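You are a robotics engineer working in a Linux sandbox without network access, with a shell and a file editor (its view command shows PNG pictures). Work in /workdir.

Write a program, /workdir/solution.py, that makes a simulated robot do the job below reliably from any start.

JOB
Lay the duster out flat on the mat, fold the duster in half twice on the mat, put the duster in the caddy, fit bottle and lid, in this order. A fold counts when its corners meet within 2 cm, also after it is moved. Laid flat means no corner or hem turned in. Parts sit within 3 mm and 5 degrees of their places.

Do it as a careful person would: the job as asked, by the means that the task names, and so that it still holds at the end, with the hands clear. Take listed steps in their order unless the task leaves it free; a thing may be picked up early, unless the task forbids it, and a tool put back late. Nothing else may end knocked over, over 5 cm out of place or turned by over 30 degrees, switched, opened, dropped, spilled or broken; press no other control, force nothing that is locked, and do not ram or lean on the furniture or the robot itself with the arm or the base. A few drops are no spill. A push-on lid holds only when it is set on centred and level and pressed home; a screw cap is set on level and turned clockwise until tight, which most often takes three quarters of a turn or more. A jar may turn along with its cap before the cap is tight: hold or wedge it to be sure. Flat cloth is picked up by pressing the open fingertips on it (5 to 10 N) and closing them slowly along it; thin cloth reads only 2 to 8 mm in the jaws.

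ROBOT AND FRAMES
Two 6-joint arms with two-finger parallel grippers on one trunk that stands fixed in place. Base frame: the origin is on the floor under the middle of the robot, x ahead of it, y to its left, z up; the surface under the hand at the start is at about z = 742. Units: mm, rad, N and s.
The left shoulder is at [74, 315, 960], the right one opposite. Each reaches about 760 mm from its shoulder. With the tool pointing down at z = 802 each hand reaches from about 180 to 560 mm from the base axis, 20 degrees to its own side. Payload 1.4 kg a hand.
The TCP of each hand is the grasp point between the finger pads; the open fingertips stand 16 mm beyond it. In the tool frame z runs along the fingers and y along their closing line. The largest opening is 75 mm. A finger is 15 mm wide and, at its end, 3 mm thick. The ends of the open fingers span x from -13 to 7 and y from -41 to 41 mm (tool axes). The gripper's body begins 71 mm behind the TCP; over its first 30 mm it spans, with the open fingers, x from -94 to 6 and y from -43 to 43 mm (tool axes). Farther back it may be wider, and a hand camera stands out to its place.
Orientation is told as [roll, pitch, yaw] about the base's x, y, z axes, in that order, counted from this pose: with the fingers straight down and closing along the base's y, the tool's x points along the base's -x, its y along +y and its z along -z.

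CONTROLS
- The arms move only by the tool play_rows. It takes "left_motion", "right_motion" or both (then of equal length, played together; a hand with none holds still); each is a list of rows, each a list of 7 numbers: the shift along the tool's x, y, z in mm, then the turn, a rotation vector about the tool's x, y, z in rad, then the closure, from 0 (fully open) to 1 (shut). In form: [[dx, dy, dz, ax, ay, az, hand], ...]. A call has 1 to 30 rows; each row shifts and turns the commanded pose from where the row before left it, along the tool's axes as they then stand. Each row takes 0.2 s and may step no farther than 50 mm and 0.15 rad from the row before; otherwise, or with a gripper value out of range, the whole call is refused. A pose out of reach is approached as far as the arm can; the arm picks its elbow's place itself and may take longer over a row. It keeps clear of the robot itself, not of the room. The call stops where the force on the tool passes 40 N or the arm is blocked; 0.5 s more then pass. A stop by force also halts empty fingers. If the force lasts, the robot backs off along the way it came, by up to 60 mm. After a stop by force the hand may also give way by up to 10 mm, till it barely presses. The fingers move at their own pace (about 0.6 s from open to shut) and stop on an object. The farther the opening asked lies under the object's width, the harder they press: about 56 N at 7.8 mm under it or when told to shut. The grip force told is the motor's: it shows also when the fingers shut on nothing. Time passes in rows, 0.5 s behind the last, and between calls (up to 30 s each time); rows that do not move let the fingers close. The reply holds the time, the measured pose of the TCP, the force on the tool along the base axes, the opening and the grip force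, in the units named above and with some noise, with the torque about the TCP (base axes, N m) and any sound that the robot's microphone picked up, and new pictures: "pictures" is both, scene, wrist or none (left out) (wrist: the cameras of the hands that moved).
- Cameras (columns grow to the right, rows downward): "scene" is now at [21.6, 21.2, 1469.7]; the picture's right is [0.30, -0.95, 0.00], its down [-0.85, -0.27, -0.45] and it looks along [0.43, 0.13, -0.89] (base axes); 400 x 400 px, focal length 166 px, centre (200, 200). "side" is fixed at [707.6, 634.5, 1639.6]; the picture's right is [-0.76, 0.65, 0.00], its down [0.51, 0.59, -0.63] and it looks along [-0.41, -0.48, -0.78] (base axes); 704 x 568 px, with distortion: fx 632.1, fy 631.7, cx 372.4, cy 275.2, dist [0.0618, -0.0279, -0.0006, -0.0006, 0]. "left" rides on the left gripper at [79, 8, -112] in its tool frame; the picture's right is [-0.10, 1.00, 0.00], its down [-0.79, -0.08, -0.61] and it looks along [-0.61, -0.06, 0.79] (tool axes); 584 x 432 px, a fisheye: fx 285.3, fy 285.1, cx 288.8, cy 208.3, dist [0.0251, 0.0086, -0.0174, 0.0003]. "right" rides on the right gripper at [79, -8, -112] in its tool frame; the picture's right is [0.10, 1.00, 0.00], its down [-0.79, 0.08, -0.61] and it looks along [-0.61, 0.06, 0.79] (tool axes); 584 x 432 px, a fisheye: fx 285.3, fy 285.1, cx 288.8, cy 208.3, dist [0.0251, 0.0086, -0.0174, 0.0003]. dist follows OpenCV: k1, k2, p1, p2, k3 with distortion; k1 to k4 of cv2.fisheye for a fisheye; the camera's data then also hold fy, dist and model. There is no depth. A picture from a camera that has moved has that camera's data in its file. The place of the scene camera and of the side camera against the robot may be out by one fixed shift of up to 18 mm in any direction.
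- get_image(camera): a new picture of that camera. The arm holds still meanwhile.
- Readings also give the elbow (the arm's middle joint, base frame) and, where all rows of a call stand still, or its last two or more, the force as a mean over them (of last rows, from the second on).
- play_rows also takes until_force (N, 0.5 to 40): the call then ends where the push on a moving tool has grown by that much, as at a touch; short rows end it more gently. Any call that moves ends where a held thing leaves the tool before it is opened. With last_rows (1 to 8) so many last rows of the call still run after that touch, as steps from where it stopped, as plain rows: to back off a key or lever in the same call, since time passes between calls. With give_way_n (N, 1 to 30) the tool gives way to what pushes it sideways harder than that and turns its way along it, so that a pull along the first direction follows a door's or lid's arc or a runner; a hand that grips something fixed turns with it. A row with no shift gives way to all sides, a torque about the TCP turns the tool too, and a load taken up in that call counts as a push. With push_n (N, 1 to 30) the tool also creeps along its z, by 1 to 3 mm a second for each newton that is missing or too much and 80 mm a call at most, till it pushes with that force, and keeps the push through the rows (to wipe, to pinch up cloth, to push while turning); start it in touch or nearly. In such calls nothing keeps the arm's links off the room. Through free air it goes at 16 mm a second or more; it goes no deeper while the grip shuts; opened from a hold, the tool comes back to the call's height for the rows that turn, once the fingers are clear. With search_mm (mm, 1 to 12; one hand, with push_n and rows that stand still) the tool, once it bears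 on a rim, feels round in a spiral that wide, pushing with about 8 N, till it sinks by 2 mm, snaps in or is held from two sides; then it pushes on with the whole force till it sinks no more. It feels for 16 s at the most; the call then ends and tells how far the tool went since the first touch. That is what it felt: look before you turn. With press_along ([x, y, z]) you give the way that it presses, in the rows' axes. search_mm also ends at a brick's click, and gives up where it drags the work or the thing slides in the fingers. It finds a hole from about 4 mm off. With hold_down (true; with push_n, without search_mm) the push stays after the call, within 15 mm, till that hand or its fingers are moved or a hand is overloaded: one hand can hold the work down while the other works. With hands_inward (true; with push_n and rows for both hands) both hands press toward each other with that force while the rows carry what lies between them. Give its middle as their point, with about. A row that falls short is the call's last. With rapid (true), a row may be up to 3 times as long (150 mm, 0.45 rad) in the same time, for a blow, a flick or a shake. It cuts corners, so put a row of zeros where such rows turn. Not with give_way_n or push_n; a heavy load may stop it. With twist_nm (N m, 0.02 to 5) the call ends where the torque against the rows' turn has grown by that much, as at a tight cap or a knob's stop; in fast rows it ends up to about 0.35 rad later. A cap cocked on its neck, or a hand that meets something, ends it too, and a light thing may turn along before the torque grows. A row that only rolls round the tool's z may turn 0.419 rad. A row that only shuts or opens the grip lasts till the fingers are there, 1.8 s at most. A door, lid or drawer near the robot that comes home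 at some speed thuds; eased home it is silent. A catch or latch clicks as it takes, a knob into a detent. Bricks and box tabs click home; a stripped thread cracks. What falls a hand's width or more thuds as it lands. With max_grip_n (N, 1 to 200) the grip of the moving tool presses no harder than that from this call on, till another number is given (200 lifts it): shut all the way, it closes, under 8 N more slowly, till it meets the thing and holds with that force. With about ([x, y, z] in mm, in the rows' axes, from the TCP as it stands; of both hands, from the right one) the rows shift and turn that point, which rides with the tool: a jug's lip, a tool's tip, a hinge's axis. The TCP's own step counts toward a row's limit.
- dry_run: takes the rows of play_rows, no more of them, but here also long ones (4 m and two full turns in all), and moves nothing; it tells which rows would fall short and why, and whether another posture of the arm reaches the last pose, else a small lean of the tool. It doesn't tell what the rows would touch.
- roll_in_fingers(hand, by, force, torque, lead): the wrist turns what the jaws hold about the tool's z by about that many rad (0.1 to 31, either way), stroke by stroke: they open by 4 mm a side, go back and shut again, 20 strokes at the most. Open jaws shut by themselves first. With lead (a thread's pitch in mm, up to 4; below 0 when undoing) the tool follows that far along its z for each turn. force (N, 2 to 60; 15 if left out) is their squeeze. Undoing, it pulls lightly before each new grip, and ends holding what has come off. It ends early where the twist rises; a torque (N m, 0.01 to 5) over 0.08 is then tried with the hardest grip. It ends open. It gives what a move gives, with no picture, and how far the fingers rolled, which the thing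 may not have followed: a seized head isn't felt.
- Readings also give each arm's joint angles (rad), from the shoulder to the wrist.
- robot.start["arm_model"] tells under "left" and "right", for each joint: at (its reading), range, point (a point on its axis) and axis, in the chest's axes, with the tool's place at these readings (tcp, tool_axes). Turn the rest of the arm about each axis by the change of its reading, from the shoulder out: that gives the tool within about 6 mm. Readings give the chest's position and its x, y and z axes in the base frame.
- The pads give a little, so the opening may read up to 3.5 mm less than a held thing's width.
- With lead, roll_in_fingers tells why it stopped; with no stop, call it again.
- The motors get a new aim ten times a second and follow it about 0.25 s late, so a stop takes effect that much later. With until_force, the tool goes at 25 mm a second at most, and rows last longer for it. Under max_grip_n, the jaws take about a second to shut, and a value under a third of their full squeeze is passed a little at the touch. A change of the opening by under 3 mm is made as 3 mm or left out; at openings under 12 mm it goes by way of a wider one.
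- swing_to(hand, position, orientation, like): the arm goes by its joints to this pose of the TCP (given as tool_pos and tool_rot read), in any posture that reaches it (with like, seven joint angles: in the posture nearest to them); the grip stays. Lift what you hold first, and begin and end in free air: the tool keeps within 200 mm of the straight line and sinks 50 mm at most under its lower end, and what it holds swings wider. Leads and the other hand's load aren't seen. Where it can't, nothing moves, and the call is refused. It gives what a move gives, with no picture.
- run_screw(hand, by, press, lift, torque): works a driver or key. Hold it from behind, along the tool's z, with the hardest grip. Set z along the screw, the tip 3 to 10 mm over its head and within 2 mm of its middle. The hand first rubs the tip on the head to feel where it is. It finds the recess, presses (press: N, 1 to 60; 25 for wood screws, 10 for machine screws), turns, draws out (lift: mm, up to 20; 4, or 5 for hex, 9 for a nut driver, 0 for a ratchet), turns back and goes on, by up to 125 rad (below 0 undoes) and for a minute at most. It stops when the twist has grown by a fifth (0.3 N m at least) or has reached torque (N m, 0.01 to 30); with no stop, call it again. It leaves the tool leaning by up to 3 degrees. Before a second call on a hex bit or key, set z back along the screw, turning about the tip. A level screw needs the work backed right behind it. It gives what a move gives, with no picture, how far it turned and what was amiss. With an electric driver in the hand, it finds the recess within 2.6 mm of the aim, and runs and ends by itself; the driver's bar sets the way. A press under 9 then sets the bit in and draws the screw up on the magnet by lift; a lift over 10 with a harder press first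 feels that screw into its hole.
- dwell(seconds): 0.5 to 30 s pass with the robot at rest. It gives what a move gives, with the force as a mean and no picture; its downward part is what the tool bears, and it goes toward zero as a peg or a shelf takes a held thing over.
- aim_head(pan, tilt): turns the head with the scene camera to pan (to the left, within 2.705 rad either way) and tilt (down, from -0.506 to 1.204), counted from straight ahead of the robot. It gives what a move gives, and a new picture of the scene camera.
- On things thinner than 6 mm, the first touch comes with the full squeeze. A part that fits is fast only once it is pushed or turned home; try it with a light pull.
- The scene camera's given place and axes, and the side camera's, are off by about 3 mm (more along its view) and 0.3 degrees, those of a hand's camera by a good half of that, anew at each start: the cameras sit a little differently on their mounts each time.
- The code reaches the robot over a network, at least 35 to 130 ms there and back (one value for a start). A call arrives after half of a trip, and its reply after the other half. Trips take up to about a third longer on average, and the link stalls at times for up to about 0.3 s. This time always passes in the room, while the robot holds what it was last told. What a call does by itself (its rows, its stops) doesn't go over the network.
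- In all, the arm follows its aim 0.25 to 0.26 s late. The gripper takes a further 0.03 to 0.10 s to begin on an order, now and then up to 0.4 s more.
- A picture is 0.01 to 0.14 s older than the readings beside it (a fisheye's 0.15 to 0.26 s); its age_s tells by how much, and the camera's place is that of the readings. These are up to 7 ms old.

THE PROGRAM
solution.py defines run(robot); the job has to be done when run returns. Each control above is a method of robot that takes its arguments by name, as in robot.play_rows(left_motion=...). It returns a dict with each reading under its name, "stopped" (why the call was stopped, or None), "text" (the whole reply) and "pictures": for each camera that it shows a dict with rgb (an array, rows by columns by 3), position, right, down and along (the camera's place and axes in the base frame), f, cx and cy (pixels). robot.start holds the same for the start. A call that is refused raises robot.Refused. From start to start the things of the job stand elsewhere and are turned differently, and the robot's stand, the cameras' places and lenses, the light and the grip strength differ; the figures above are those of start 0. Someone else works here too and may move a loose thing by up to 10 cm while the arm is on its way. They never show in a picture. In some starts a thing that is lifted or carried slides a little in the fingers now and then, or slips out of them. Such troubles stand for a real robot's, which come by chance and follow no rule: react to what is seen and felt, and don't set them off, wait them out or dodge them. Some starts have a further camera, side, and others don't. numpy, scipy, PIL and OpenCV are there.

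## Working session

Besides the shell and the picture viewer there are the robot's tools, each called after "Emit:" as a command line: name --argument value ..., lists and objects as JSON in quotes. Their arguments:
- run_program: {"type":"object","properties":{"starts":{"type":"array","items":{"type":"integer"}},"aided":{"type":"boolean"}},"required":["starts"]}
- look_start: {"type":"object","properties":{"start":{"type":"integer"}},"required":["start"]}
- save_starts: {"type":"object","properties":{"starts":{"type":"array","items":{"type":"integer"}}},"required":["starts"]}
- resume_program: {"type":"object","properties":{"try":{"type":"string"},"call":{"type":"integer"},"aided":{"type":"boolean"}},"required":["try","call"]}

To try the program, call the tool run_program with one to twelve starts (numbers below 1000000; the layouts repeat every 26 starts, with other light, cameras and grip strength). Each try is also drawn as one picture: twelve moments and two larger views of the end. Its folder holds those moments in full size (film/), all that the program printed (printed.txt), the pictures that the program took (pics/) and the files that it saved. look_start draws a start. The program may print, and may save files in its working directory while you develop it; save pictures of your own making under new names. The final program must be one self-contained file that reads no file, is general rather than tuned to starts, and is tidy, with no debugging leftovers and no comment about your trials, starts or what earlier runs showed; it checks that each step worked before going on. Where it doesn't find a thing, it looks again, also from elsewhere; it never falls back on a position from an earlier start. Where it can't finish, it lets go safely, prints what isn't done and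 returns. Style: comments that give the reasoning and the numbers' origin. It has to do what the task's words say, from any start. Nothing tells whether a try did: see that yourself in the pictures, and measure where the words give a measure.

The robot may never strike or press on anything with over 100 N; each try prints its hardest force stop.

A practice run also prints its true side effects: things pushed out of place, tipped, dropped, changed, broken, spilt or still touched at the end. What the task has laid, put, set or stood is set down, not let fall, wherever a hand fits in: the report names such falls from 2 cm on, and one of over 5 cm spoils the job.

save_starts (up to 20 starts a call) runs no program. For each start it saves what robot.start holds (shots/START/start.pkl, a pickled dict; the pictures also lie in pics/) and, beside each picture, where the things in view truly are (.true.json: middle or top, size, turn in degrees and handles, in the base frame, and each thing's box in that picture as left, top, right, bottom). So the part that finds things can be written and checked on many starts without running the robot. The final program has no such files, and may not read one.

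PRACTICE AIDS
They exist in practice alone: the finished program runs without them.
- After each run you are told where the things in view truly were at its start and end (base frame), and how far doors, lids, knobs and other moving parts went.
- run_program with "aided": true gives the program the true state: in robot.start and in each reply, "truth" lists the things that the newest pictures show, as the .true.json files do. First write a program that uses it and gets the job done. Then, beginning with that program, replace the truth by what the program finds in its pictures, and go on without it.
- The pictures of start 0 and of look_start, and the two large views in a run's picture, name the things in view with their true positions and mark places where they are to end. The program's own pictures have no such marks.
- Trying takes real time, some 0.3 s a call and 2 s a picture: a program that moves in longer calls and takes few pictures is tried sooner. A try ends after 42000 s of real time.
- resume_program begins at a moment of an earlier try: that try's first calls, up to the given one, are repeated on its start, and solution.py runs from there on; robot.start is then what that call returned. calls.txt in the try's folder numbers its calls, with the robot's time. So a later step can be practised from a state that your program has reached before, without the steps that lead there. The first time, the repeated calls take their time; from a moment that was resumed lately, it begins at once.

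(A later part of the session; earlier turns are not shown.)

```bash
cd /workdir; awk '/^def put_away/,/^def lies_in/' old/src_046/p09_folding.py; grep -E "PK " runs/046_start50/dev.txt | cut -c1-220; grep -hE "FOLD size" -A1 runs/047_start{64,67,69,73}/dev.txt | grep -v "^--" | cut -c1-200 | grep -E "FOLD|FAILED"; cat ed.py t70.py; sed -n '/^class Square/,/^def /p' src/p02_camera.py; grep -n "RIM_HALF\|RIM_Z\|FLOOR" src/p05*.py | head; grep -n "room\[" src/*.py
```

```text
def put_away(rig, packet):
    """Takes the folded duster by the roll of its last fold, and trails it round and over the caddy's rim.

    Hanging free it would droop and lose its shape, so its tail stays down all the way."""
    park(rig, ["left"])
    locate_caddy(rig)
    dev_packet(rig, packet, 'before', []) #DEV
    hand, caddy, out = "right", rig.caddy, packet.axes[0]
    way = min([*caddy.axes, *-caddy.axes], key=lambda axis: axis[1])
    twist = wrap(heading(way) - heading(out))
    # One finger stands on the mat before the roll and is drawn to the other, so that it gathers every layer.
    spot = Spot(packet.place((packet.half[0], 0)), out, raised=True)
    grip = min(grips_at(rig, hand, spot, -18 * out, -out, 56, drawn=True, layers=4), default=None,
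               key=lambda g: g.cost + 2 * max(abs(wrap(g.stance.yaw + twist)) - 1.6, 0))
    if grip is None or not pinch(rig, {hand: grip}, lift=16):
        raise Failed("the hand got no hold on the folded duster")
    dev_packet(rig, packet, 'held', [hand]) #DEV
    # Pulled sideways by its edge, a square turns about a point 120 mm behind that; cloth lags by a seventh.
    stance = rig.arms[hand].stance
    pivot = stance.tips[:2] - 120 * out
    ahead = np.clip(cross2(caddy.centre - pivot, way) / cross2(out, way), 0, 140) if abs(twist) > 0.3 else 0
    path = [(pivot + min(1.5 * share, 1) * ahead * out + 120 * along(heading(out) + 1.17 * share**1.5 * twist), share**1.5 * twist)
            for share in np.linspace(0.1, 1, 10)]
    turned = (path[-1][0] - caddy.centre) @ way + RIM_HALF
    aside = path[-1][0] - caddy.centre - (turned - RIM_HALF) * way
    path += [(caddy.centre + (past - RIM_HALF) * way + aside * ramp(past, 40, min(turned, 0)), twist)
             for past in np.linspace(turned, 148, 14)[1:]]
    legs = []
    for place, turn_so_far in path:
        past = (place - caddy.centre) @ way + RIM_HALF
        foremost = past + DUSTER / 4 * abs(np.sin(twist - turn_so_far))
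        z = min(np.interp(foremost, (-130, -40), (772, 832)), np.interp(past, (45, 95, 122, 148), (832, 786, 766, 758)))
        legs.append(({hand: Stance(at(place, z), wrist_yaw(hand, place, stance.yaw + turn_so_far))}, 14))
    if DEV.get('stages'): #DEV
        for part in (legs[:5], legs[5:10], legs[10:13], legs[13:15], legs[15:17], legs[17:19], legs[19:21]): rig.line(*part); dev_packet(rig, packet, 'carried', [hand]) #DEV
        legs = legs[21:] #DEV
    rig.line(*legs, still=1)
    dev_packet(rig, packet, 'inside', [hand]) #DEV
    if hand not in holding(rig):
        raise Failed("the duster slipped out of the jaws")
    rig.rub({hand: at(-10 * way, 3)}, {hand: 26}, 0, 3)
    rise(rig, [hand])
    return way


def lies_in_caddy(rig, way):
[61 379s] PK before (along,left,z) [[-7, -21, 1], [1, 1, 3], [0, -6, 9]] at [-120.5  392.4  746.2] head -1.01 max 23.62 open 0.27 top 762.00 tips [ 430.4 -228.2 1040.4] w 0.00
[70 391s] PK held (along,left,z) [[-1, -26, -1], [1, 1, 3], [11, -11, 7]] at [-118.3  387.4  746.2] head -1.01 max 26.72 open 0.24 top 778.00 tips [405.  -39.2 757.4] w 2.80
[72 396s] PK at6 (along,left,z) [[4, -26, -1], [1, 1, 3], [12, -13, 7]] at [-58.5 241.1 746.2] head -1.56 max 27.46 open 0.22 top 820.00 tips [ 383.2 -196.8  811.7] w 2.80
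[74 398s] PK at10 (along,left,z) [[5, -31, -1], [0, 1, 3], [11, -17, 4]] at [-32.  176.4 745.5] head -1.40 max 32.82 open 0.23 top 821.00 tips [ 432.8 -262.8  812.9] w 2.80
[76 401s] PK at13 (along,left,z) [[-19, -37, -21], [5, -4, 3], [-8, -26, -10]] at [-33.5  90.1 794. ] head -1.11 max 48.02 open 0.22 top 804.00 tips [ 461.1 -314.2  785.1] w 2.80
[78 403s] PK at99 (along,left,z) [[11, -47, -1], [0, -1, 4], [16, -34, 7]] at [-33.5  74.4 748.5] head -0.99 max 48.11 open 0.26 top 775.00 tips [ 496.8 -357.4  761.4] w 2.80
[82 406s] PK free (along,left,z) [[15, -45, -1], [0, -1, 3], [19, -33, 7]] at [-33.8  75.6 748.2] head -1.09 max 47.39 open 0.28 top 771.00 tips [ 498.8 -358.7  855.1] w 21.70
[121 258s] FOLD size [139.7 298.9] at [452.4  40.1] yaw -1.82 stray -35.48 8.15 spread 0.44 gaps [294.4  12.1 292.6  11.  303.4 283.7] top 770.00 open 0.45
[190 409s] FOLD size [144.1 295. ] at [449.2  28.7] yaw -1.76 stray -21.96 4.91 spread 0.46 gaps [294.8  15.3 293.7   6.2 299.4 289.3] top 770.00 open 0.47
[127 281s] FOLD size [140.1 297.8] at [450.3  45.5] yaw -1.78 stray -28.97 6.09 spread 0.44 gaps [283.   31.6 294.2  18.1 311.5 265.4] top 770.00 open 0.47
[404 883s] FOLD size [146.5 294.8] at [450.7  -7.8] yaw 4.53 stray -15.69 2.83 spread 0.48 gaps [291.8  12.4 290.    6.2 295.7 286.2] top 765.00 open 0.48
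[436 937s] FOLD size [147.  146.1] at [380.2   7.2] yaw -0.20 stray -11.61 13.79 spread 0.25 gaps [147.2 165.9  37.1   7.1  30.4 141.7] top 781.00 open 0.26
[177 397s] FOLD size [146.7 302.2] at [441.9  58. ] yaw 4.53 stray -7.99 6.29 spread 0.50 gaps [290.1  23.  297.9   9.3 303.9 284.6] top 769.00 open 0.51
[395 873s] FOLD size [140.8 307.2] at [428.7  62.6] yaw -1.36 stray -15.08 22.46 spread 0.50 gaps [296.1  40.5 269.1  26.4 289.  275.8] top 763.00 open 0.48
[215 449s] FOLD size [137.5 304.5] at [453.8  29.7] yaw -1.80 stray -23.49 8.41 spread 0.45 gaps [293.    8.5 295.7  19.7 299.6 288.7] top 767.00 open 0.47
[421 901s] FOLD size [147.1 296.5] at [452.2  34.2] yaw -1.76 stray -9.72 3.04 spread 0.49 gaps [294.6   4.6 293.8   4.1 296.3 292. ] top 767.00 open 0.50
def sub(path, old, new, n=1):
    s=open(path).read(); assert s.count(old)>=1,(path,old); assert n==0 or s.count(old)==n,(path,old,s.count(old)); open(path,'w').write(s.replace(old,new))
def between(path,a,b,new):
    s=open(path).read(); i=s.index(a); j=s.index(b,i) if b else len(s); open(path,'w').write(s[:i]+new+s[j:])
import glob
P={int(f[5:7]):f for f in glob.glob('src/p[0-9]*.py')}
from fk import *
import time,sys
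for sl in ([0.9,1.1,1.27,1.4],[-0.9,-1.1,-1.27,-1.4]):
  G['SLANTS']=sl
  for mat in [(380,-50),(380,100),(380,150),(430,0),(430,150),(480,-50),(480,0),(480,50),(480,100),(480,150),(530,100),(530,150)]:
    rig=fake(mat); t=time.time()
    try: g,d=plan_folds(rig,Square(work_square(rig).centre,0,(147.,147.)))
    except Failed as f: print(mat,f); continue
    p=Doubling(rig,Square(d.centre,heading(d.way),(72,147.5)))
    c,s=p.astride(p.corner)
    print(mat,'%.1fs'%(time.time()-t),p.first,'c',d.centre,'slant %.2f run %d cost %.2f'%(d.slant,d.run,d.cost()),'| dbl %.2f'%p.cost,p.lean,'astride %.2f'%c,'apex',p.place(p.length/2,p.width,0).round(),'diag %.2f'%heading(p.across-p.way))
class Square:
    """A level square, such as the mat or the caddy's rim; with two halves, a rectangle."""

    def __init__(self, centre, yaw, half):
        self.centre, self.yaw, self.half = np.array(centre[:2], float), float(yaw), np.array(half, float)
        self.axes = np.array([along(yaw), along(yaw + np.pi / 2)])

    def local(self, points):
        return (np.asarray(points)[..., :2] - self.centre) @ self.axes.T

    def place(self, local):
        return self.centre + np.asarray(local, float) @ self.axes

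    def outside(self, points):
        """How far points lie outside the nearest side (below 0 inside)."""
        return (np.abs(self.local(points)) - self.half).max(-1)

    def distance(self, points):
        return np.linalg.norm(np.maximum(np.abs(self.local(points)) - self.half, 0), axis=-1)

    def nearest(self, point, margin):
        """The place nearest to the point that lies this far inside."""
        play = np.maximum(self.half - margin, 0)
        return self.place(np.clip(self.local(point), -play, play))

    def room(self, points, way):
        """How far the foremost of these points is from the side that lies in this direction."""
        axis = np.argmax(np.abs(self.axes @ way))
        return float(self.half[axis] - (self.local(points)[:, axis] * np.sign(self.axes[axis] @ way)).max())

    def side_of(self, points):
        """0 to 3 for the side that each point lies at."""
        q = self.local(points)
        return np.where(np.abs(q[:, 0]) > np.abs(q[:, 1]), 2 * (q[:, 0] < 0), 1 + 2 * (q[:, 1] < 0))

    def corners(self):
        return self.place(self.half * np.array([[-1, -1], [1, -1], [1, 1], [-1, 1]]))


def mat_border(view):
7:RIM_Z, RIM_HALF, FLOOR_Z = 795.0, 96.3, 744.0       # the caddy; its walls are 3 mm thick
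41:    SIDES = [RIM_HALF * (np.outer(np.linspace(-0.9, 0.9, 25), along(a + np.pi / 2)) + along(a))
51:        for line, z in [(side, RIM_Z) for side in self.SIDES] + [(self.RING, WELL_Z)] * self.ring:
66:    grid = np.stack(np.meshgrid(region.centre[0] + cells, region.centre[1] + cells, [RIM_Z], indexing="ij"), -1)[:, :, 0]
72:        corners = Square((70, 70), yaw, RIM_HALF / 2).corners()
83:            return Square(x[:2], wrap(x[2]), RIM_HALF)
127:    for z, doubt in ((TABLE_Z + 1, (20, 20, 2, 0.01, 0.01, 0.3)), (RIM_Z - LIP, loose), (765, loose)):
src/p10_parts_work.py:160:    rig.room["caddy"] = Square(caddy.centre, caddy.yaw, RIM_HALF + 3), RIM_Z + 2
src/p10_parts_work.py:161:    rig.room["well"] = Square(well_of(caddy), caddy.yaw, 21), WELL_Z + 2
src/p10_parts_work.py:192:    del rig.room["things"]
src/p10_parts_work.py:196:    left = np.clip(min(mat.local(rig.room["lid"][0].corners())[:, 1].min() - 8, bottle[1] - 45), DUSTER / 2, MAT_HALF)
src/p10_parts_work.py:294:            del rig.room[name]
```

```bash
cd /workdir; python3 pv.py 046 4 50 'near|_side|look_at' 'PK before' 12 330; cat mres.py; cat mock.py | head -80
```

```text
"""mock resume: python3 mres.py START statefile x y yaw"""
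import sys,os,numpy as np,mock
from mock import *
n=int(sys.argv[1]); d='/tmp/mock_res'; os.system(f'rm -rf {d}; mkdir {d}'); m=Mock(n); os.chdir(d)
G={'__name__':'sol'}; exec(compile(open('/workdir/solution.py').read(),'/workdir/solution.py','exec'),G)
rig=G['load_state'](sys.argv[2],None); m.mat=Square(rig.mat.centre,rig.mat.yaw,210)
for h,a in rig.arms.items(): m.pose[h]=a.sent
m.k=4; b=Square([float(x) for x in sys.argv[3:5]],float(sys.argv[5]),(int(sys.argv[6]) if len(sys.argv)>6 else 72,147)); m.poly=b.corners(); m.own=np.c_[m.poly[[0,3,3,0]],[744]*4]; m.start.update(m.reply(pictures=m.start['pictures']))
L=G['load_state']
def load(p,r):
    rig=L(p,r)
    for a in rig.arms.values(): a.calibration=G['Calibration'](a.hand); a.calibration.mean[:]=0; a.calibration.cov*=1e-6
    return rig
G['load_state']=load; G['find_caddy']=lambda *a:G['Square'](m.T['caddyT']['top'],0,96.3)
G['run'](m); os.system(r"grep -v 'view\|tips' dev.txt | cut -c1-220")
"""Kinematic stand-in for smoke tests: python3 mock.py START"""
import sys,os,pickle,json,glob,runpy,numpy as np,cv2
from scipy.spatial.transform import Rotation
import lib
from lib import *
class Refused(Exception): pass
class Mock:
    Refused=Refused
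    def __init__(s,n):
        s.start=pickle.load(open(f'/workdir/shots/{n}/start.pkl','rb')); s.t=0; s.T={}; s.start['pictures'].pop('side',None)
        for f in glob.glob(f'/workdir/shots/{n}/pics/*.true.json'):
            j=json.load(open(f)); j=j if isinstance(j,list) else [v for v in j.values() if isinstance(v,list)][0]
            for t in j: s.T[t['name']+('T' if 'top' in t else '')]=t
        s.start['truth']=list(s.T.values()); s.mat=Square(s.T['matT']['top'],0,210)
        s.pose={h:(np.array(s.start[h+'_tool_pos']),Rotation.from_euler('xyz',s.start[h+'_tool_rot']).as_matrix()@FINGERS_DOWN) for h in SIDE}
        s.w={h:75. for h in SIDE}; s.held={h:False for h in SIDE}; s.scene=s.start['pictures']['scene']; s.k=0
        c=np.array(s.T['duster']['centre'][:2]); w=s.mat.nearest((430,0),165)
        s.shapes=[c+np.array([(-60,-60),(10,-110),(60,-30),(50,70),(-10,100),(-60,40)]),
                  w+np.array([(150,-150),(150,150),(-20,60),(-150,-150)]), w+np.array([(147,-147),(147,147),(-125,135),(-105,0),(-125,-135)]),
                  w+np.array([(147,-147),(147,147),(-147,147),(-147,-147)]), w+np.array([(0,-150),(0,150),(-150,150),(-150,-150)]),w+np.array([(0,-150),(0,0),(-150,0),(-150,-150)]),w+np.array([(0,0),(0,1),(1,0)])]
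        s.poly=s.shapes[0]; s.part={}; s.was={}; s.open={h:True for h in SIDE}
    def reply(s,**k):
        if s.k>=3:
            if not hasattr(s,'own') or s.k==3: s.own=np.c_[s.shapes[3],[744]*4]
            o=s.own.copy()
            for h in SIDE:
                if s.held[h]:
                    near=np.linalg.norm(s.own[:,:2]-s.at[h][:2],axis=1)<70; o[near]+=s.pose[h][0]-s.at[h]
            s.T['duster']['own_corners']=o.tolist()
        r=dict(t=s.t,stopped=None,text='',pictures={},truth=list(s.T.values()))
        for h in SIDE:
            p,R=s.pose[h]; r[h+'_tool_pos']=p.tolist(); r[h+'_tool_rot']=Rotation.from_matrix(R@FINGERS_DOWN).as_euler('xyz').tolist(); r[h+'_width']=s.w[h]; r[h+'_force']=[0,0,0]; r[h+'_finger_force']=0.; r[h+'_joint angles']=[0]*7
        if all(s.held.values()) and s.pose['left'][0][2]>1000:
            d=s.pose['left'][0]-s.pose['right'][0]; over=max(norm(d)-275,0)/2
            for h in SIDE: r[h+'_tool_pos']=(s.pose[h][0]-SIDE[h]*unit(d)*over).tolist()
        r.update(k); return r
    def play_rows(s,**k):
        for h in SIDE:
            rows=k.get(h+'_motion')
            if not rows: continue
            assert len(rows)<=30
            for r in rows:
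                m=3 if k.get('rapid') else 1
                assert norm(r[:3])<=50*m and norm(r[3:6])<=.15*m and 0<=r[6]<=1,r
                p,R=s.pose[h]; s.pose[h]=p+R@r[:3],R@turn(r[3:6]); w=75*(1-r[6])
                if norm((s.pose[h][0]-p)[:2])>9 and s.held[h] and 775<p[2]: s.dir=unit((s.pose[h][0]-p)[:2])
                if w<2.5 and s.w[h]>2.6 and p[2]<790 and s.open[h]: s.held[h]=True; s.__dict__.setdefault('at',{})[h]=p.copy(); s.high=0
                if w<1 and not any(s.held.values()) and p[2]<765 and s.k==2 and not s.open[h] and s.t>s.__dict__.setdefault('ti',s.t)+20: s.k=3; s.poly=s.shapes[3]
                s.open[h]=w>2.5
                if w>9 and s.held[h]:
                    s.held[h]=False
                    if not any(s.held.values()) and (s.k<4 or (s.k==4 and s.high>950) or (s.k==5 and s.mat.outside(p)>0)):
                        s.k=min(s.k+1,len(s.shapes)-1); s.poly=s.shapes[s.k]
                        if s.k in (4,5):
                            a,b=s.was['left'],s.was['right']; u=unit(a-b); v=left_of(u)*np.sign(left_of(u)@s.dir); c=(a+b)/2; L=147 if s.k==4 else 74
                            s.poly=np.array([c+u*L+v*22,c-u*L+v*22,c-u*L-v*125,c+u*L-v*125]); print('laid',c,v,s.dir)
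                            s.own=np.c_[s.poly[[3,2,2,3]] if s.k==4 else s.poly[[1]*4],[744]*4]
                            if s.k==5: s.poly=s.mat.nearest((390,0),100)+np.array([(-72,-72),(72,-72),(72,72),(-72,72)]); s.own=np.c_[s.poly[[0]*4],[744]*4]
                        if s.k==6: s.poly=np.array(s.T['caddyT']['top'][:2])+np.array([(-70,-70),(70,-70),(70,70),(-70,70)])
                if s.held[h]: s.was[h]=s.pose[h][0][:2]; s.high=max(s.high,s.pose[h][0][2])
                s.w[h]=max(w,(w+1.6+3*(s.k>=4))*s.held[h])
                for n,hz,ww in (('polish bottle',16,31),('caddy lid',17,32)):
                    c=np.array(s.T[n]['centre'])+hz*UP
                    if w<ww and (s.part.get(h)==n or norm(c-s.pose[h][0])<14):
                        s.part[h]=n; s.w[h]=ww; s.held[h]=False; s.T[n]['centre']=(s.pose[h][0]-hz*UP).tolist()
                    elif s.part.get(h)==n: s.part[h]=None; s.T[n]['centre'][2]=742+(52 if hz==16 else 20)
            n=len(rows)
        s.t+=.2*n+.6
        if sum(s.held.values())==1 and s.k==0 and s.t>0:
            h=[h for h in SIDE if s.held[h]][0]; p=s.pose[h][0][:2]; d=unit(s.mat.centre+(0,0)-p); e=np.array([-d[1],d[0]])
            if abs(s.mat.local(p)[1])>170: s.poly=np.array([p,p+d*260+e*75,p+d*390,p+d*290-e*50])
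        return s.reply()
    def render(s,pic,hand=None):
        pic=dict(pic); v=View(pic); H,W=v.rgb.shape[:2]; uv=np.stack(np.meshgrid(np.arange(W),np.arange(H)),-1)
        P=v.on_plane(uv.reshape(-1,2),742); im=np.full((H*W,3),(150,155,160),np.float32)
        o=s.mat.outside(P); a=np.clip(.5-o/1.5,0,1)[:,None]; im=im*(1-a)+a*np.array((50,90,150))
        m=np.zeros((2400,2400),np.uint8); cv2.fillPoly(m,[np.round((s.poly+(0,600))*2).astype(np.int32)[:,::-1].copy()],1)
        P=v.on_plane(uv.reshape(-1,2),744); I=np.clip(np.round((P[:,:2]+(0,600))*2),0,2399).astype(int); im[m[I[:,0],I[:,1]]>0]=(200,180,40)
        im=im.reshape(H,W,3)
        if hand: im[behind_gripper(uv,s.w[hand])]=40
```

View /workdir/v/a.png

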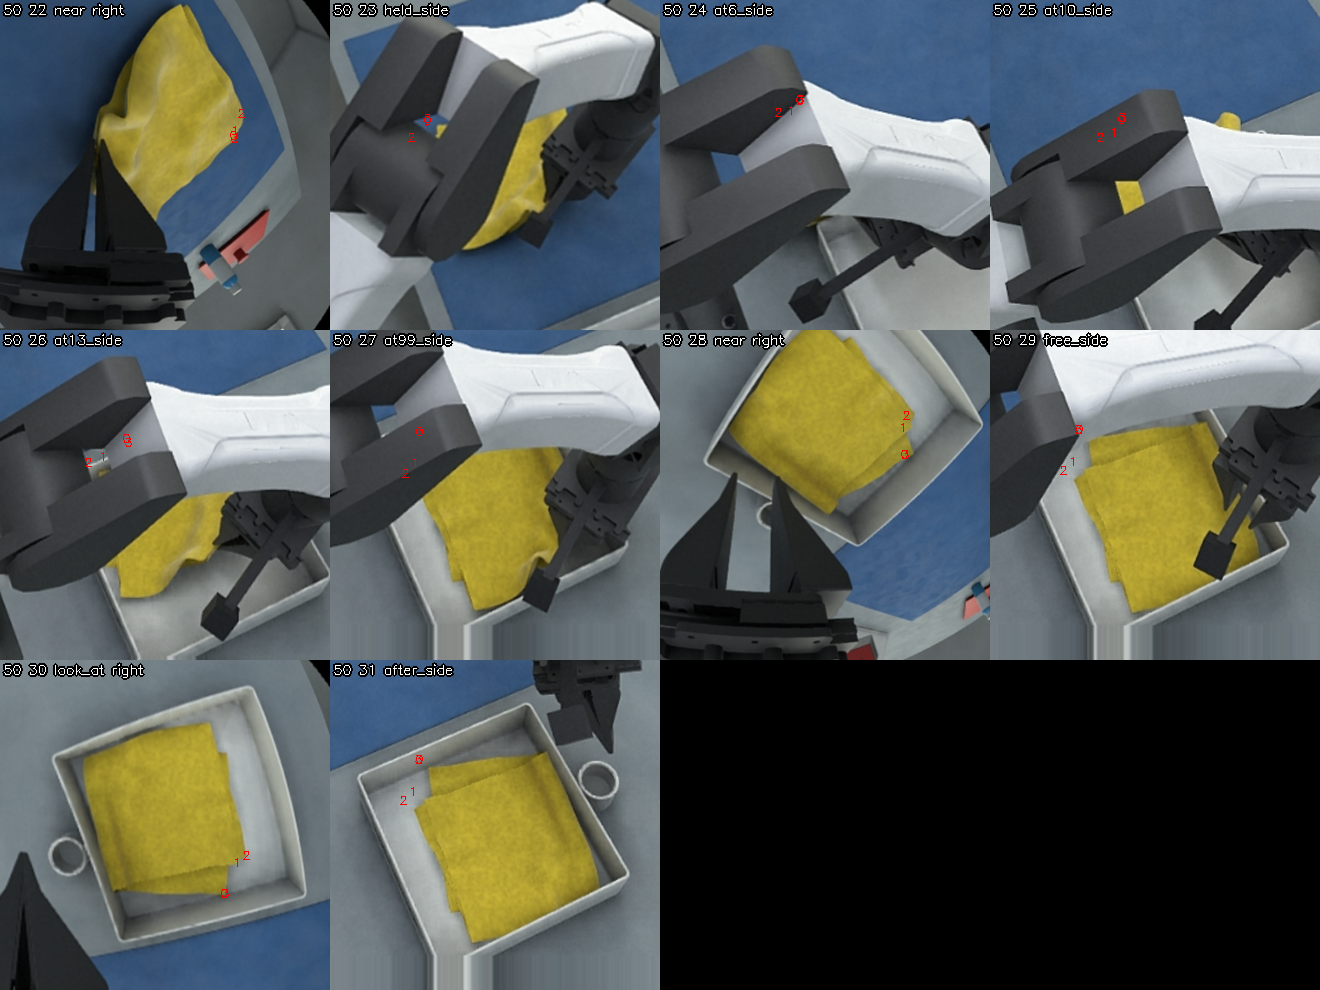

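```bash
cd /workdir && wc -l src/* && cat build.sh && cat src/p01_geometry.py
```

```text
   119 src/dev.py
   279 src/p01_geometry.py
   187 src/p02_camera.py
   459 src/p03_arm.py
   125 src/p04_looking.py
   205 src/p05_parts_sight.py
   166 src/p06_cloth_sight.py
   248 src/p07_pinching.py
   372 src/p08_opening.py
   396 src/p09_folding.py
   416 src/p10_parts_work.py
    38 src/p11_main.py
  3010 total
#!/bin/bash
cd /workdir
cat src/p[0-9]*.py | grep -v '#DEV$' > lib.py
if [ "$1" = dev ]; then cat src/p[0-9]*.py src/dev.py $2 > solution.py; else cp lib.py solution.py; fi
python3 -c "import ast;ast.parse(open('solution.py').read());ast.parse(open('lib.py').read())"
import re
from itertools import product

import cv2
import numpy as np
from scipy import ndimage
from scipy.optimize import least_squares, lsq_linear
from scipy.spatial.transform import Rotation

# ----------------------------------------------------------------------------
# Geometry and kinematics (mm, rad)
# ----------------------------------------------------------------------------

MAT_Z = 742.0       # top of the mat, from the task
TABLE_Z = 740.0     # the mat is 2 mm thick
MAT_HALF = 210.0    # the mat is 420 mm square
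TIP = 16.0          # the fingertips stand this far beyond the TCP
OPENING = 75.0
UP = np.array([0.0, 0.0, 1.0])
FINGERS_DOWN = np.diag([-1.0, 1.0, -1.0])   # tool axes at roll = pitch = yaw = 0
SIDE = {"left": 1, "right": -1}
OTHER = {"left": "right", "right": "left"}

# Joint ranges of robot.start["arm_model"] (its third joint is locked and left
# out), less a margin for the friction lead that is added to every command.
JOINT_MIN = np.array([-2.50, -1.45, 0.60, -1.49, 0.10, -2.00])   # the elbow is straight at 0.24
JOINT_MAX = np.array([2.50, 2.00, 2.95, 1.49, 3.04, 2.00])
SPARE, MARGIN = 14.0, 0.07      # of reach and of each joint's range, as the true arm differs by some mm and degrees


class Failed(Exception):
    """A step cannot be finished; the text says why."""


class Knocked(Failed):
    """The robot stopped a move because the arm met something or lost its load."""


def turn(vector):
    return cv2.Rodrigues(np.array(vector, float))[0]


def turn_vector(matrix):
    return Rotation.from_matrix(matrix).as_rotvec()


def norm(v):
    return float(np.linalg.norm(v))


def unit(v):
    return np.asarray(v, float) / max(norm(v), 1e-9)


def heading(v):
    return float(np.arctan2(v[1], v[0]))


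def along(angle):
    return np.array([np.cos(angle), np.sin(angle)])


def left_of(v):
    return np.array([-v[1], v[0]])


def wrap(angle, period=2 * np.pi):
    return (angle + period / 2) % period - period / 2


def at(xy, z):
    return np.array([xy[0], xy[1], z], float)


def ramp(value, bad, good):
    """0 at `bad` and beyond, 1 at `good` and beyond."""
    return np.clip((value - bad) / (good - bad), 0, 1)


def cross2(a, b):
    return a[..., 0] * b[..., 1] - a[..., 1] * b[..., 0]


def arm_base(hand):
    """Where the first joint's upright axis passes the shoulder's height."""
    return np.array([60.0, 300.0 * SIDE[hand], 960.0])


def forward(hand, q):
    """TCP, tool axes, and a point and the axis of each joint.

    The link lengths are the distances between the axes in arm_model."""
    s = SIDE[hand]
    links = [((0, 0, 0), (0, 0, -s), q[0]),
             ((20, 0, 0), (0, 1, 0), q[1]),
             ((0, 0, 264), (0, 1, 0), q[2] - np.pi / 2),
             ((245, 0, 60), (0, 1, 0), q[3]),
             ((74, 0, 0), (0, 0, s), q[4] - np.pi / 2),
             ((0, 0, 0), (-s, 0, 0), q[5])]
    p, rot, points, axes = arm_base(hand), np.eye(3), [], []
    for offset, axis, angle in links:
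        p = p + rot @ offset
        points.append(p)
        axes.append(rot @ axis)
        rot = rot @ turn(np.multiply(axis, angle))
    tool = rot @ np.array([[0, 0, 1], [0, 1, 0], [-1, 0, 0]])
    return p + rot @ (166.3, 0, -44), tool, np.array(points), np.array(axes)


def inverse(hand, p, rot):
    """Joint angles (elbow up) and the reach in mm that is left to spare."""
    s = SIDE[hand]
    wrist = p - 44 * rot[:, 0] - 166.3 * rot[:, 2] - arm_base(hand)
    azimuth = heading(wrist)
    out = at(along(azimuth), 0)
    across = np.array([-out[1], out[0], 0.0])
    z = rot[:, 2]
    pitch = np.arctan2(-z[2], z @ out)
    r = np.hypot(*wrist[:2]) - 20 - 74 * np.cos(pitch)
    h = wrist[2] + 74 * np.sin(pitch)
    upper, fore, span = 264.0, np.hypot(245, 60), np.hypot(r, h)
    bend = np.arccos(np.clip((span**2 - upper**2 - fore**2) / (2 * upper * fore), -1, 1))
    shoulder = np.arctan2(r, h) - np.arctan2(fore * np.sin(bend), upper + fore * np.cos(bend))
    elbow = bend + np.arctan2(60, 245)
    x0 = -np.sin(pitch) * out - np.cos(pitch) * UP
    y0 = np.array([z[1] * x0[2] - z[2] * x0[1], z[2] * x0[0] - z[0] * x0[2], z[0] * x0[1] - z[1] * x0[0]])
    roll = np.arctan2(rot[:, 0] @ y0, rot[:, 0] @ x0)
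    q = [-s * azimuth, shoulder, elbow, pitch - shoulder - elbow + np.pi / 2,
         np.pi / 2 + s * np.arcsin(np.clip(z @ across, -1, 1)), -s * roll]
    return np.array(q), upper + fore - span


def reaches(hand, p, rot, spare=SPARE, margin=MARGIN):
    q, left = inverse(hand, p, rot)
    return left >= spare and np.all(q >= JOINT_MIN + margin) and np.all(q <= JOINT_MAX - margin)


# Balls that cover a hand, as x, y, z in the tool's axes and radius: from the task's
# figures for the fingers, body and camera, and the pictures for the rest.
HAND_BALLS = np.array([(-8, 0, -22, 24), (-24, 0, -55, 38), (-44, 0, -88, 52), (-44, 52, -80, 26),
                       (-44, -52, -80, 26), (-80, 29, -86, 21), (-80, -29, -86, 21), (-8, 29, -86, 21), (-8, -29, -86, 21),
                       (-44, 0, -135, 40), (35, 0, -118, 22), (84, 0, -116, 24)], float)
FINGER_BALLS = np.array([(-3, 30, 0, 22), (-3, -30, 0, 22), (-25, 44, -45, 26), (-25, -44, -45, 26)], float)   # open


def balls(hand, q):
    """Balls that cover the hand, wrist and arm at these joint angles: x, y, z, radius."""
    p, rot, points, axes = forward(hand, q)
    shoulder, elbow, wrist, last = points[1:5]
    arm = [last, last + 62 * SIDE[hand] * axes[4]] + [*np.linspace(wrist, elbow, 5), (shoulder + elbow) / 2, shoulder]
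    radii = [44, 44, 52, 62, 64, 64, 62, 44, 44]    # the forearm is cranked, so it needs larger ones
    return np.vstack([np.c_[p + HAND_BALLS[:, :3] @ rot.T, HAND_BALLS[:, 3]], np.c_[arm, radii]])


def gap(a, b):
    """The least distance between two sets of balls."""
    return float((np.linalg.norm(a[:, None, :3] - b[:, :3], axis=2) - a[:, None, 3] - b[:, 3]).min())


def body_gap(hand, q):
    """How clear an arm keeps of its own shoulder and of the beam that carries it.

    The robot cuts a move short of these; the sizes are fitted to where dry_run says so."""
    p, rot = forward(hand, q)[:2]
    shape = np.vstack([np.c_[p + FINGER_BALLS[:, :3] @ rot.T, FINGER_BALLS[:, 3]], balls(hand, q)])
    beam = np.hypot(np.maximum(shape[:, 0] - 175, 0), np.maximum(shape[:, 2] - 870, 0)) - shape[:, 3]
    return min(beam[:-1].min(), gap(shape[:len(FINGER_BALLS) + len(HAND_BALLS)], shape[-2:]) - 22)


def bearing(hand, p):
    return heading(np.asarray(p)[:2] - arm_base(hand)[:2])


def facing(yaw, pitch=0.0, roll=0.0):
    """Fingers down, closing across the heading `yaw`, then swung forward by `pitch` and to the left by `roll`.

    The hand's camera is at the back and looks along that heading."""
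    return turn(yaw * UP) @ turn([0, -pitch, 0]) @ turn([roll, 0, 0]) @ FINGERS_DOWN


class Stance:
    """Where the middle of the fingertips is (x = -3, z = 16 in the tool) and how the hand faces."""

    def __init__(self, tips, yaw, pitch=0.0, roll=0.0):
        self.tips, self.yaw, self.pitch, self.roll = np.array(tips, float), float(yaw), float(pitch), float(roll)

    def moved(self, shift):
        return Stance(self.tips + shift, self.yaw, self.pitch, self.roll)

    def raised_to(self, z):
        return self.moved((z - self.tips[2]) * UP)

    def swung(self, way):
        """The fingers swung further toward this level direction, by its length in rad."""
        ahead = along(self.yaw)
        return Stance(self.tips, self.yaw, self.pitch + way @ ahead, self.roll + way @ left_of(ahead))

    def pointing(self):
        return facing(self.yaw, self.pitch, self.roll)[:, 2]

    def leant(self, hand, lean):
        rot = turn(at(lean * along(bearing(hand, self.tips) - np.pi / 2), 0)) @ facing(self.yaw, self.pitch, self.roll)
        return self.tips - rot @ (-3, 0, TIP), rot

    def lean(self, hand):
        """How far the hand must swing away from its shoulder to get there; None if it cannot."""
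        for high in np.arange(0, 1.75, 0.1):
            if reaches(hand, *self.leant(hand, high)):
                low = max(high - 0.1, 0)
                for _ in range(5 if high else 0):
                    middle = (low + high) / 2
                    low, high = (low, middle) if reaches(hand, *self.leant(hand, middle)) else (middle, high)
                return high
        return None

    def eased(self, hand):
        """Turned back about the fingers where the last joint would pass its end stop."""
        stance = self
        for _ in range(3):
            p, rot = stance.leant(hand, 0)
            last = inverse(hand, p, rot)[0][5]
            if abs(last) <= 1.905:
                break
            rot = rot @ turn(SIDE[hand] * (last - np.clip(last, -1.9, 1.9)) * UP)
            stance = stance_of(self.tips - rot @ (-3, 0, TIP), rot)
        return stance

    def pose(self, hand):
        """The tool's pose; for a place that is too far, or too near the robot, at the nearest one that will do."""
        stance = self.eased(hand)
        for _ in range(20):
            pose = stance.leant(hand, 0)
            if inverse(hand, *pose)[1] < SPARE:
                pose = stance.leant(hand, stance.lean(hand) or 0)
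            if not reaches(hand, *pose):
                pose = within_range(hand, *pose)
            lacking = -body_gap(hand, inverse(hand, *pose)[0]) if stance.tips[0] < 380 else 0
            if lacking <= 0:
                break
            stance = stance.moved((lacking + 1, 0, 0))
        return pose


def within_range(hand, p, rot):
    """The nearest pose that the joints allow. The fingertips' place goes first: 1 mm of it counts as 3 degrees."""
    low, high = np.maximum(JOINT_MIN + MARGIN, (-3, -3, 0.72, -3, -3, -3)), JOINT_MAX - MARGIN    # that elbow leaves SPARE
    q, tips = np.clip(inverse(hand, p, rot)[0], low, high), p + rot @ (-3, 0, TIP)
    for _ in range(8):
        place, tool, points, axes = forward(hand, q)
        place = place + tool @ (-3, 0, TIP)
        error, slope = np.r_[tips - place, 20 * turn_vector(rot @ tool.T)], np.vstack([np.cross(axes, place - points).T, 20 * axes.T])
        step = lsq_linear(slope, error, (np.maximum(low - q, -0.25), np.minimum(high - q, 0.25)), method="bvls").x
        q = q + step
        if norm(step) < 0.003:
            break
    return forward(hand, q)[:2]


def backed(pose, distance):
    return pose[0] - distance * pose[1][:, 2], pose[1]


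def stance_of(p, rot):
    yaw, back, roll = Rotation.from_matrix(rot @ FINGERS_DOWN).as_euler("ZYX")
    return Stance(p + rot @ (-3, 0, TIP), yaw, -back, roll)


def poses_of(stances):
    return {hand: stance.pose(hand) for hand, stance in stances.items()}


def angles_of(poses):
    return {hand: inverse(hand, *pose)[0] for hand, pose in poses.items()}


def wrist_yaw(hand, tips, yaw, most=1.8):
    """The yaw nearest to `yaw` that the last joint allows at this place."""
    home = bearing(hand, tips)
    return home + float(np.clip(wrap(yaw - home), -most, most))
```

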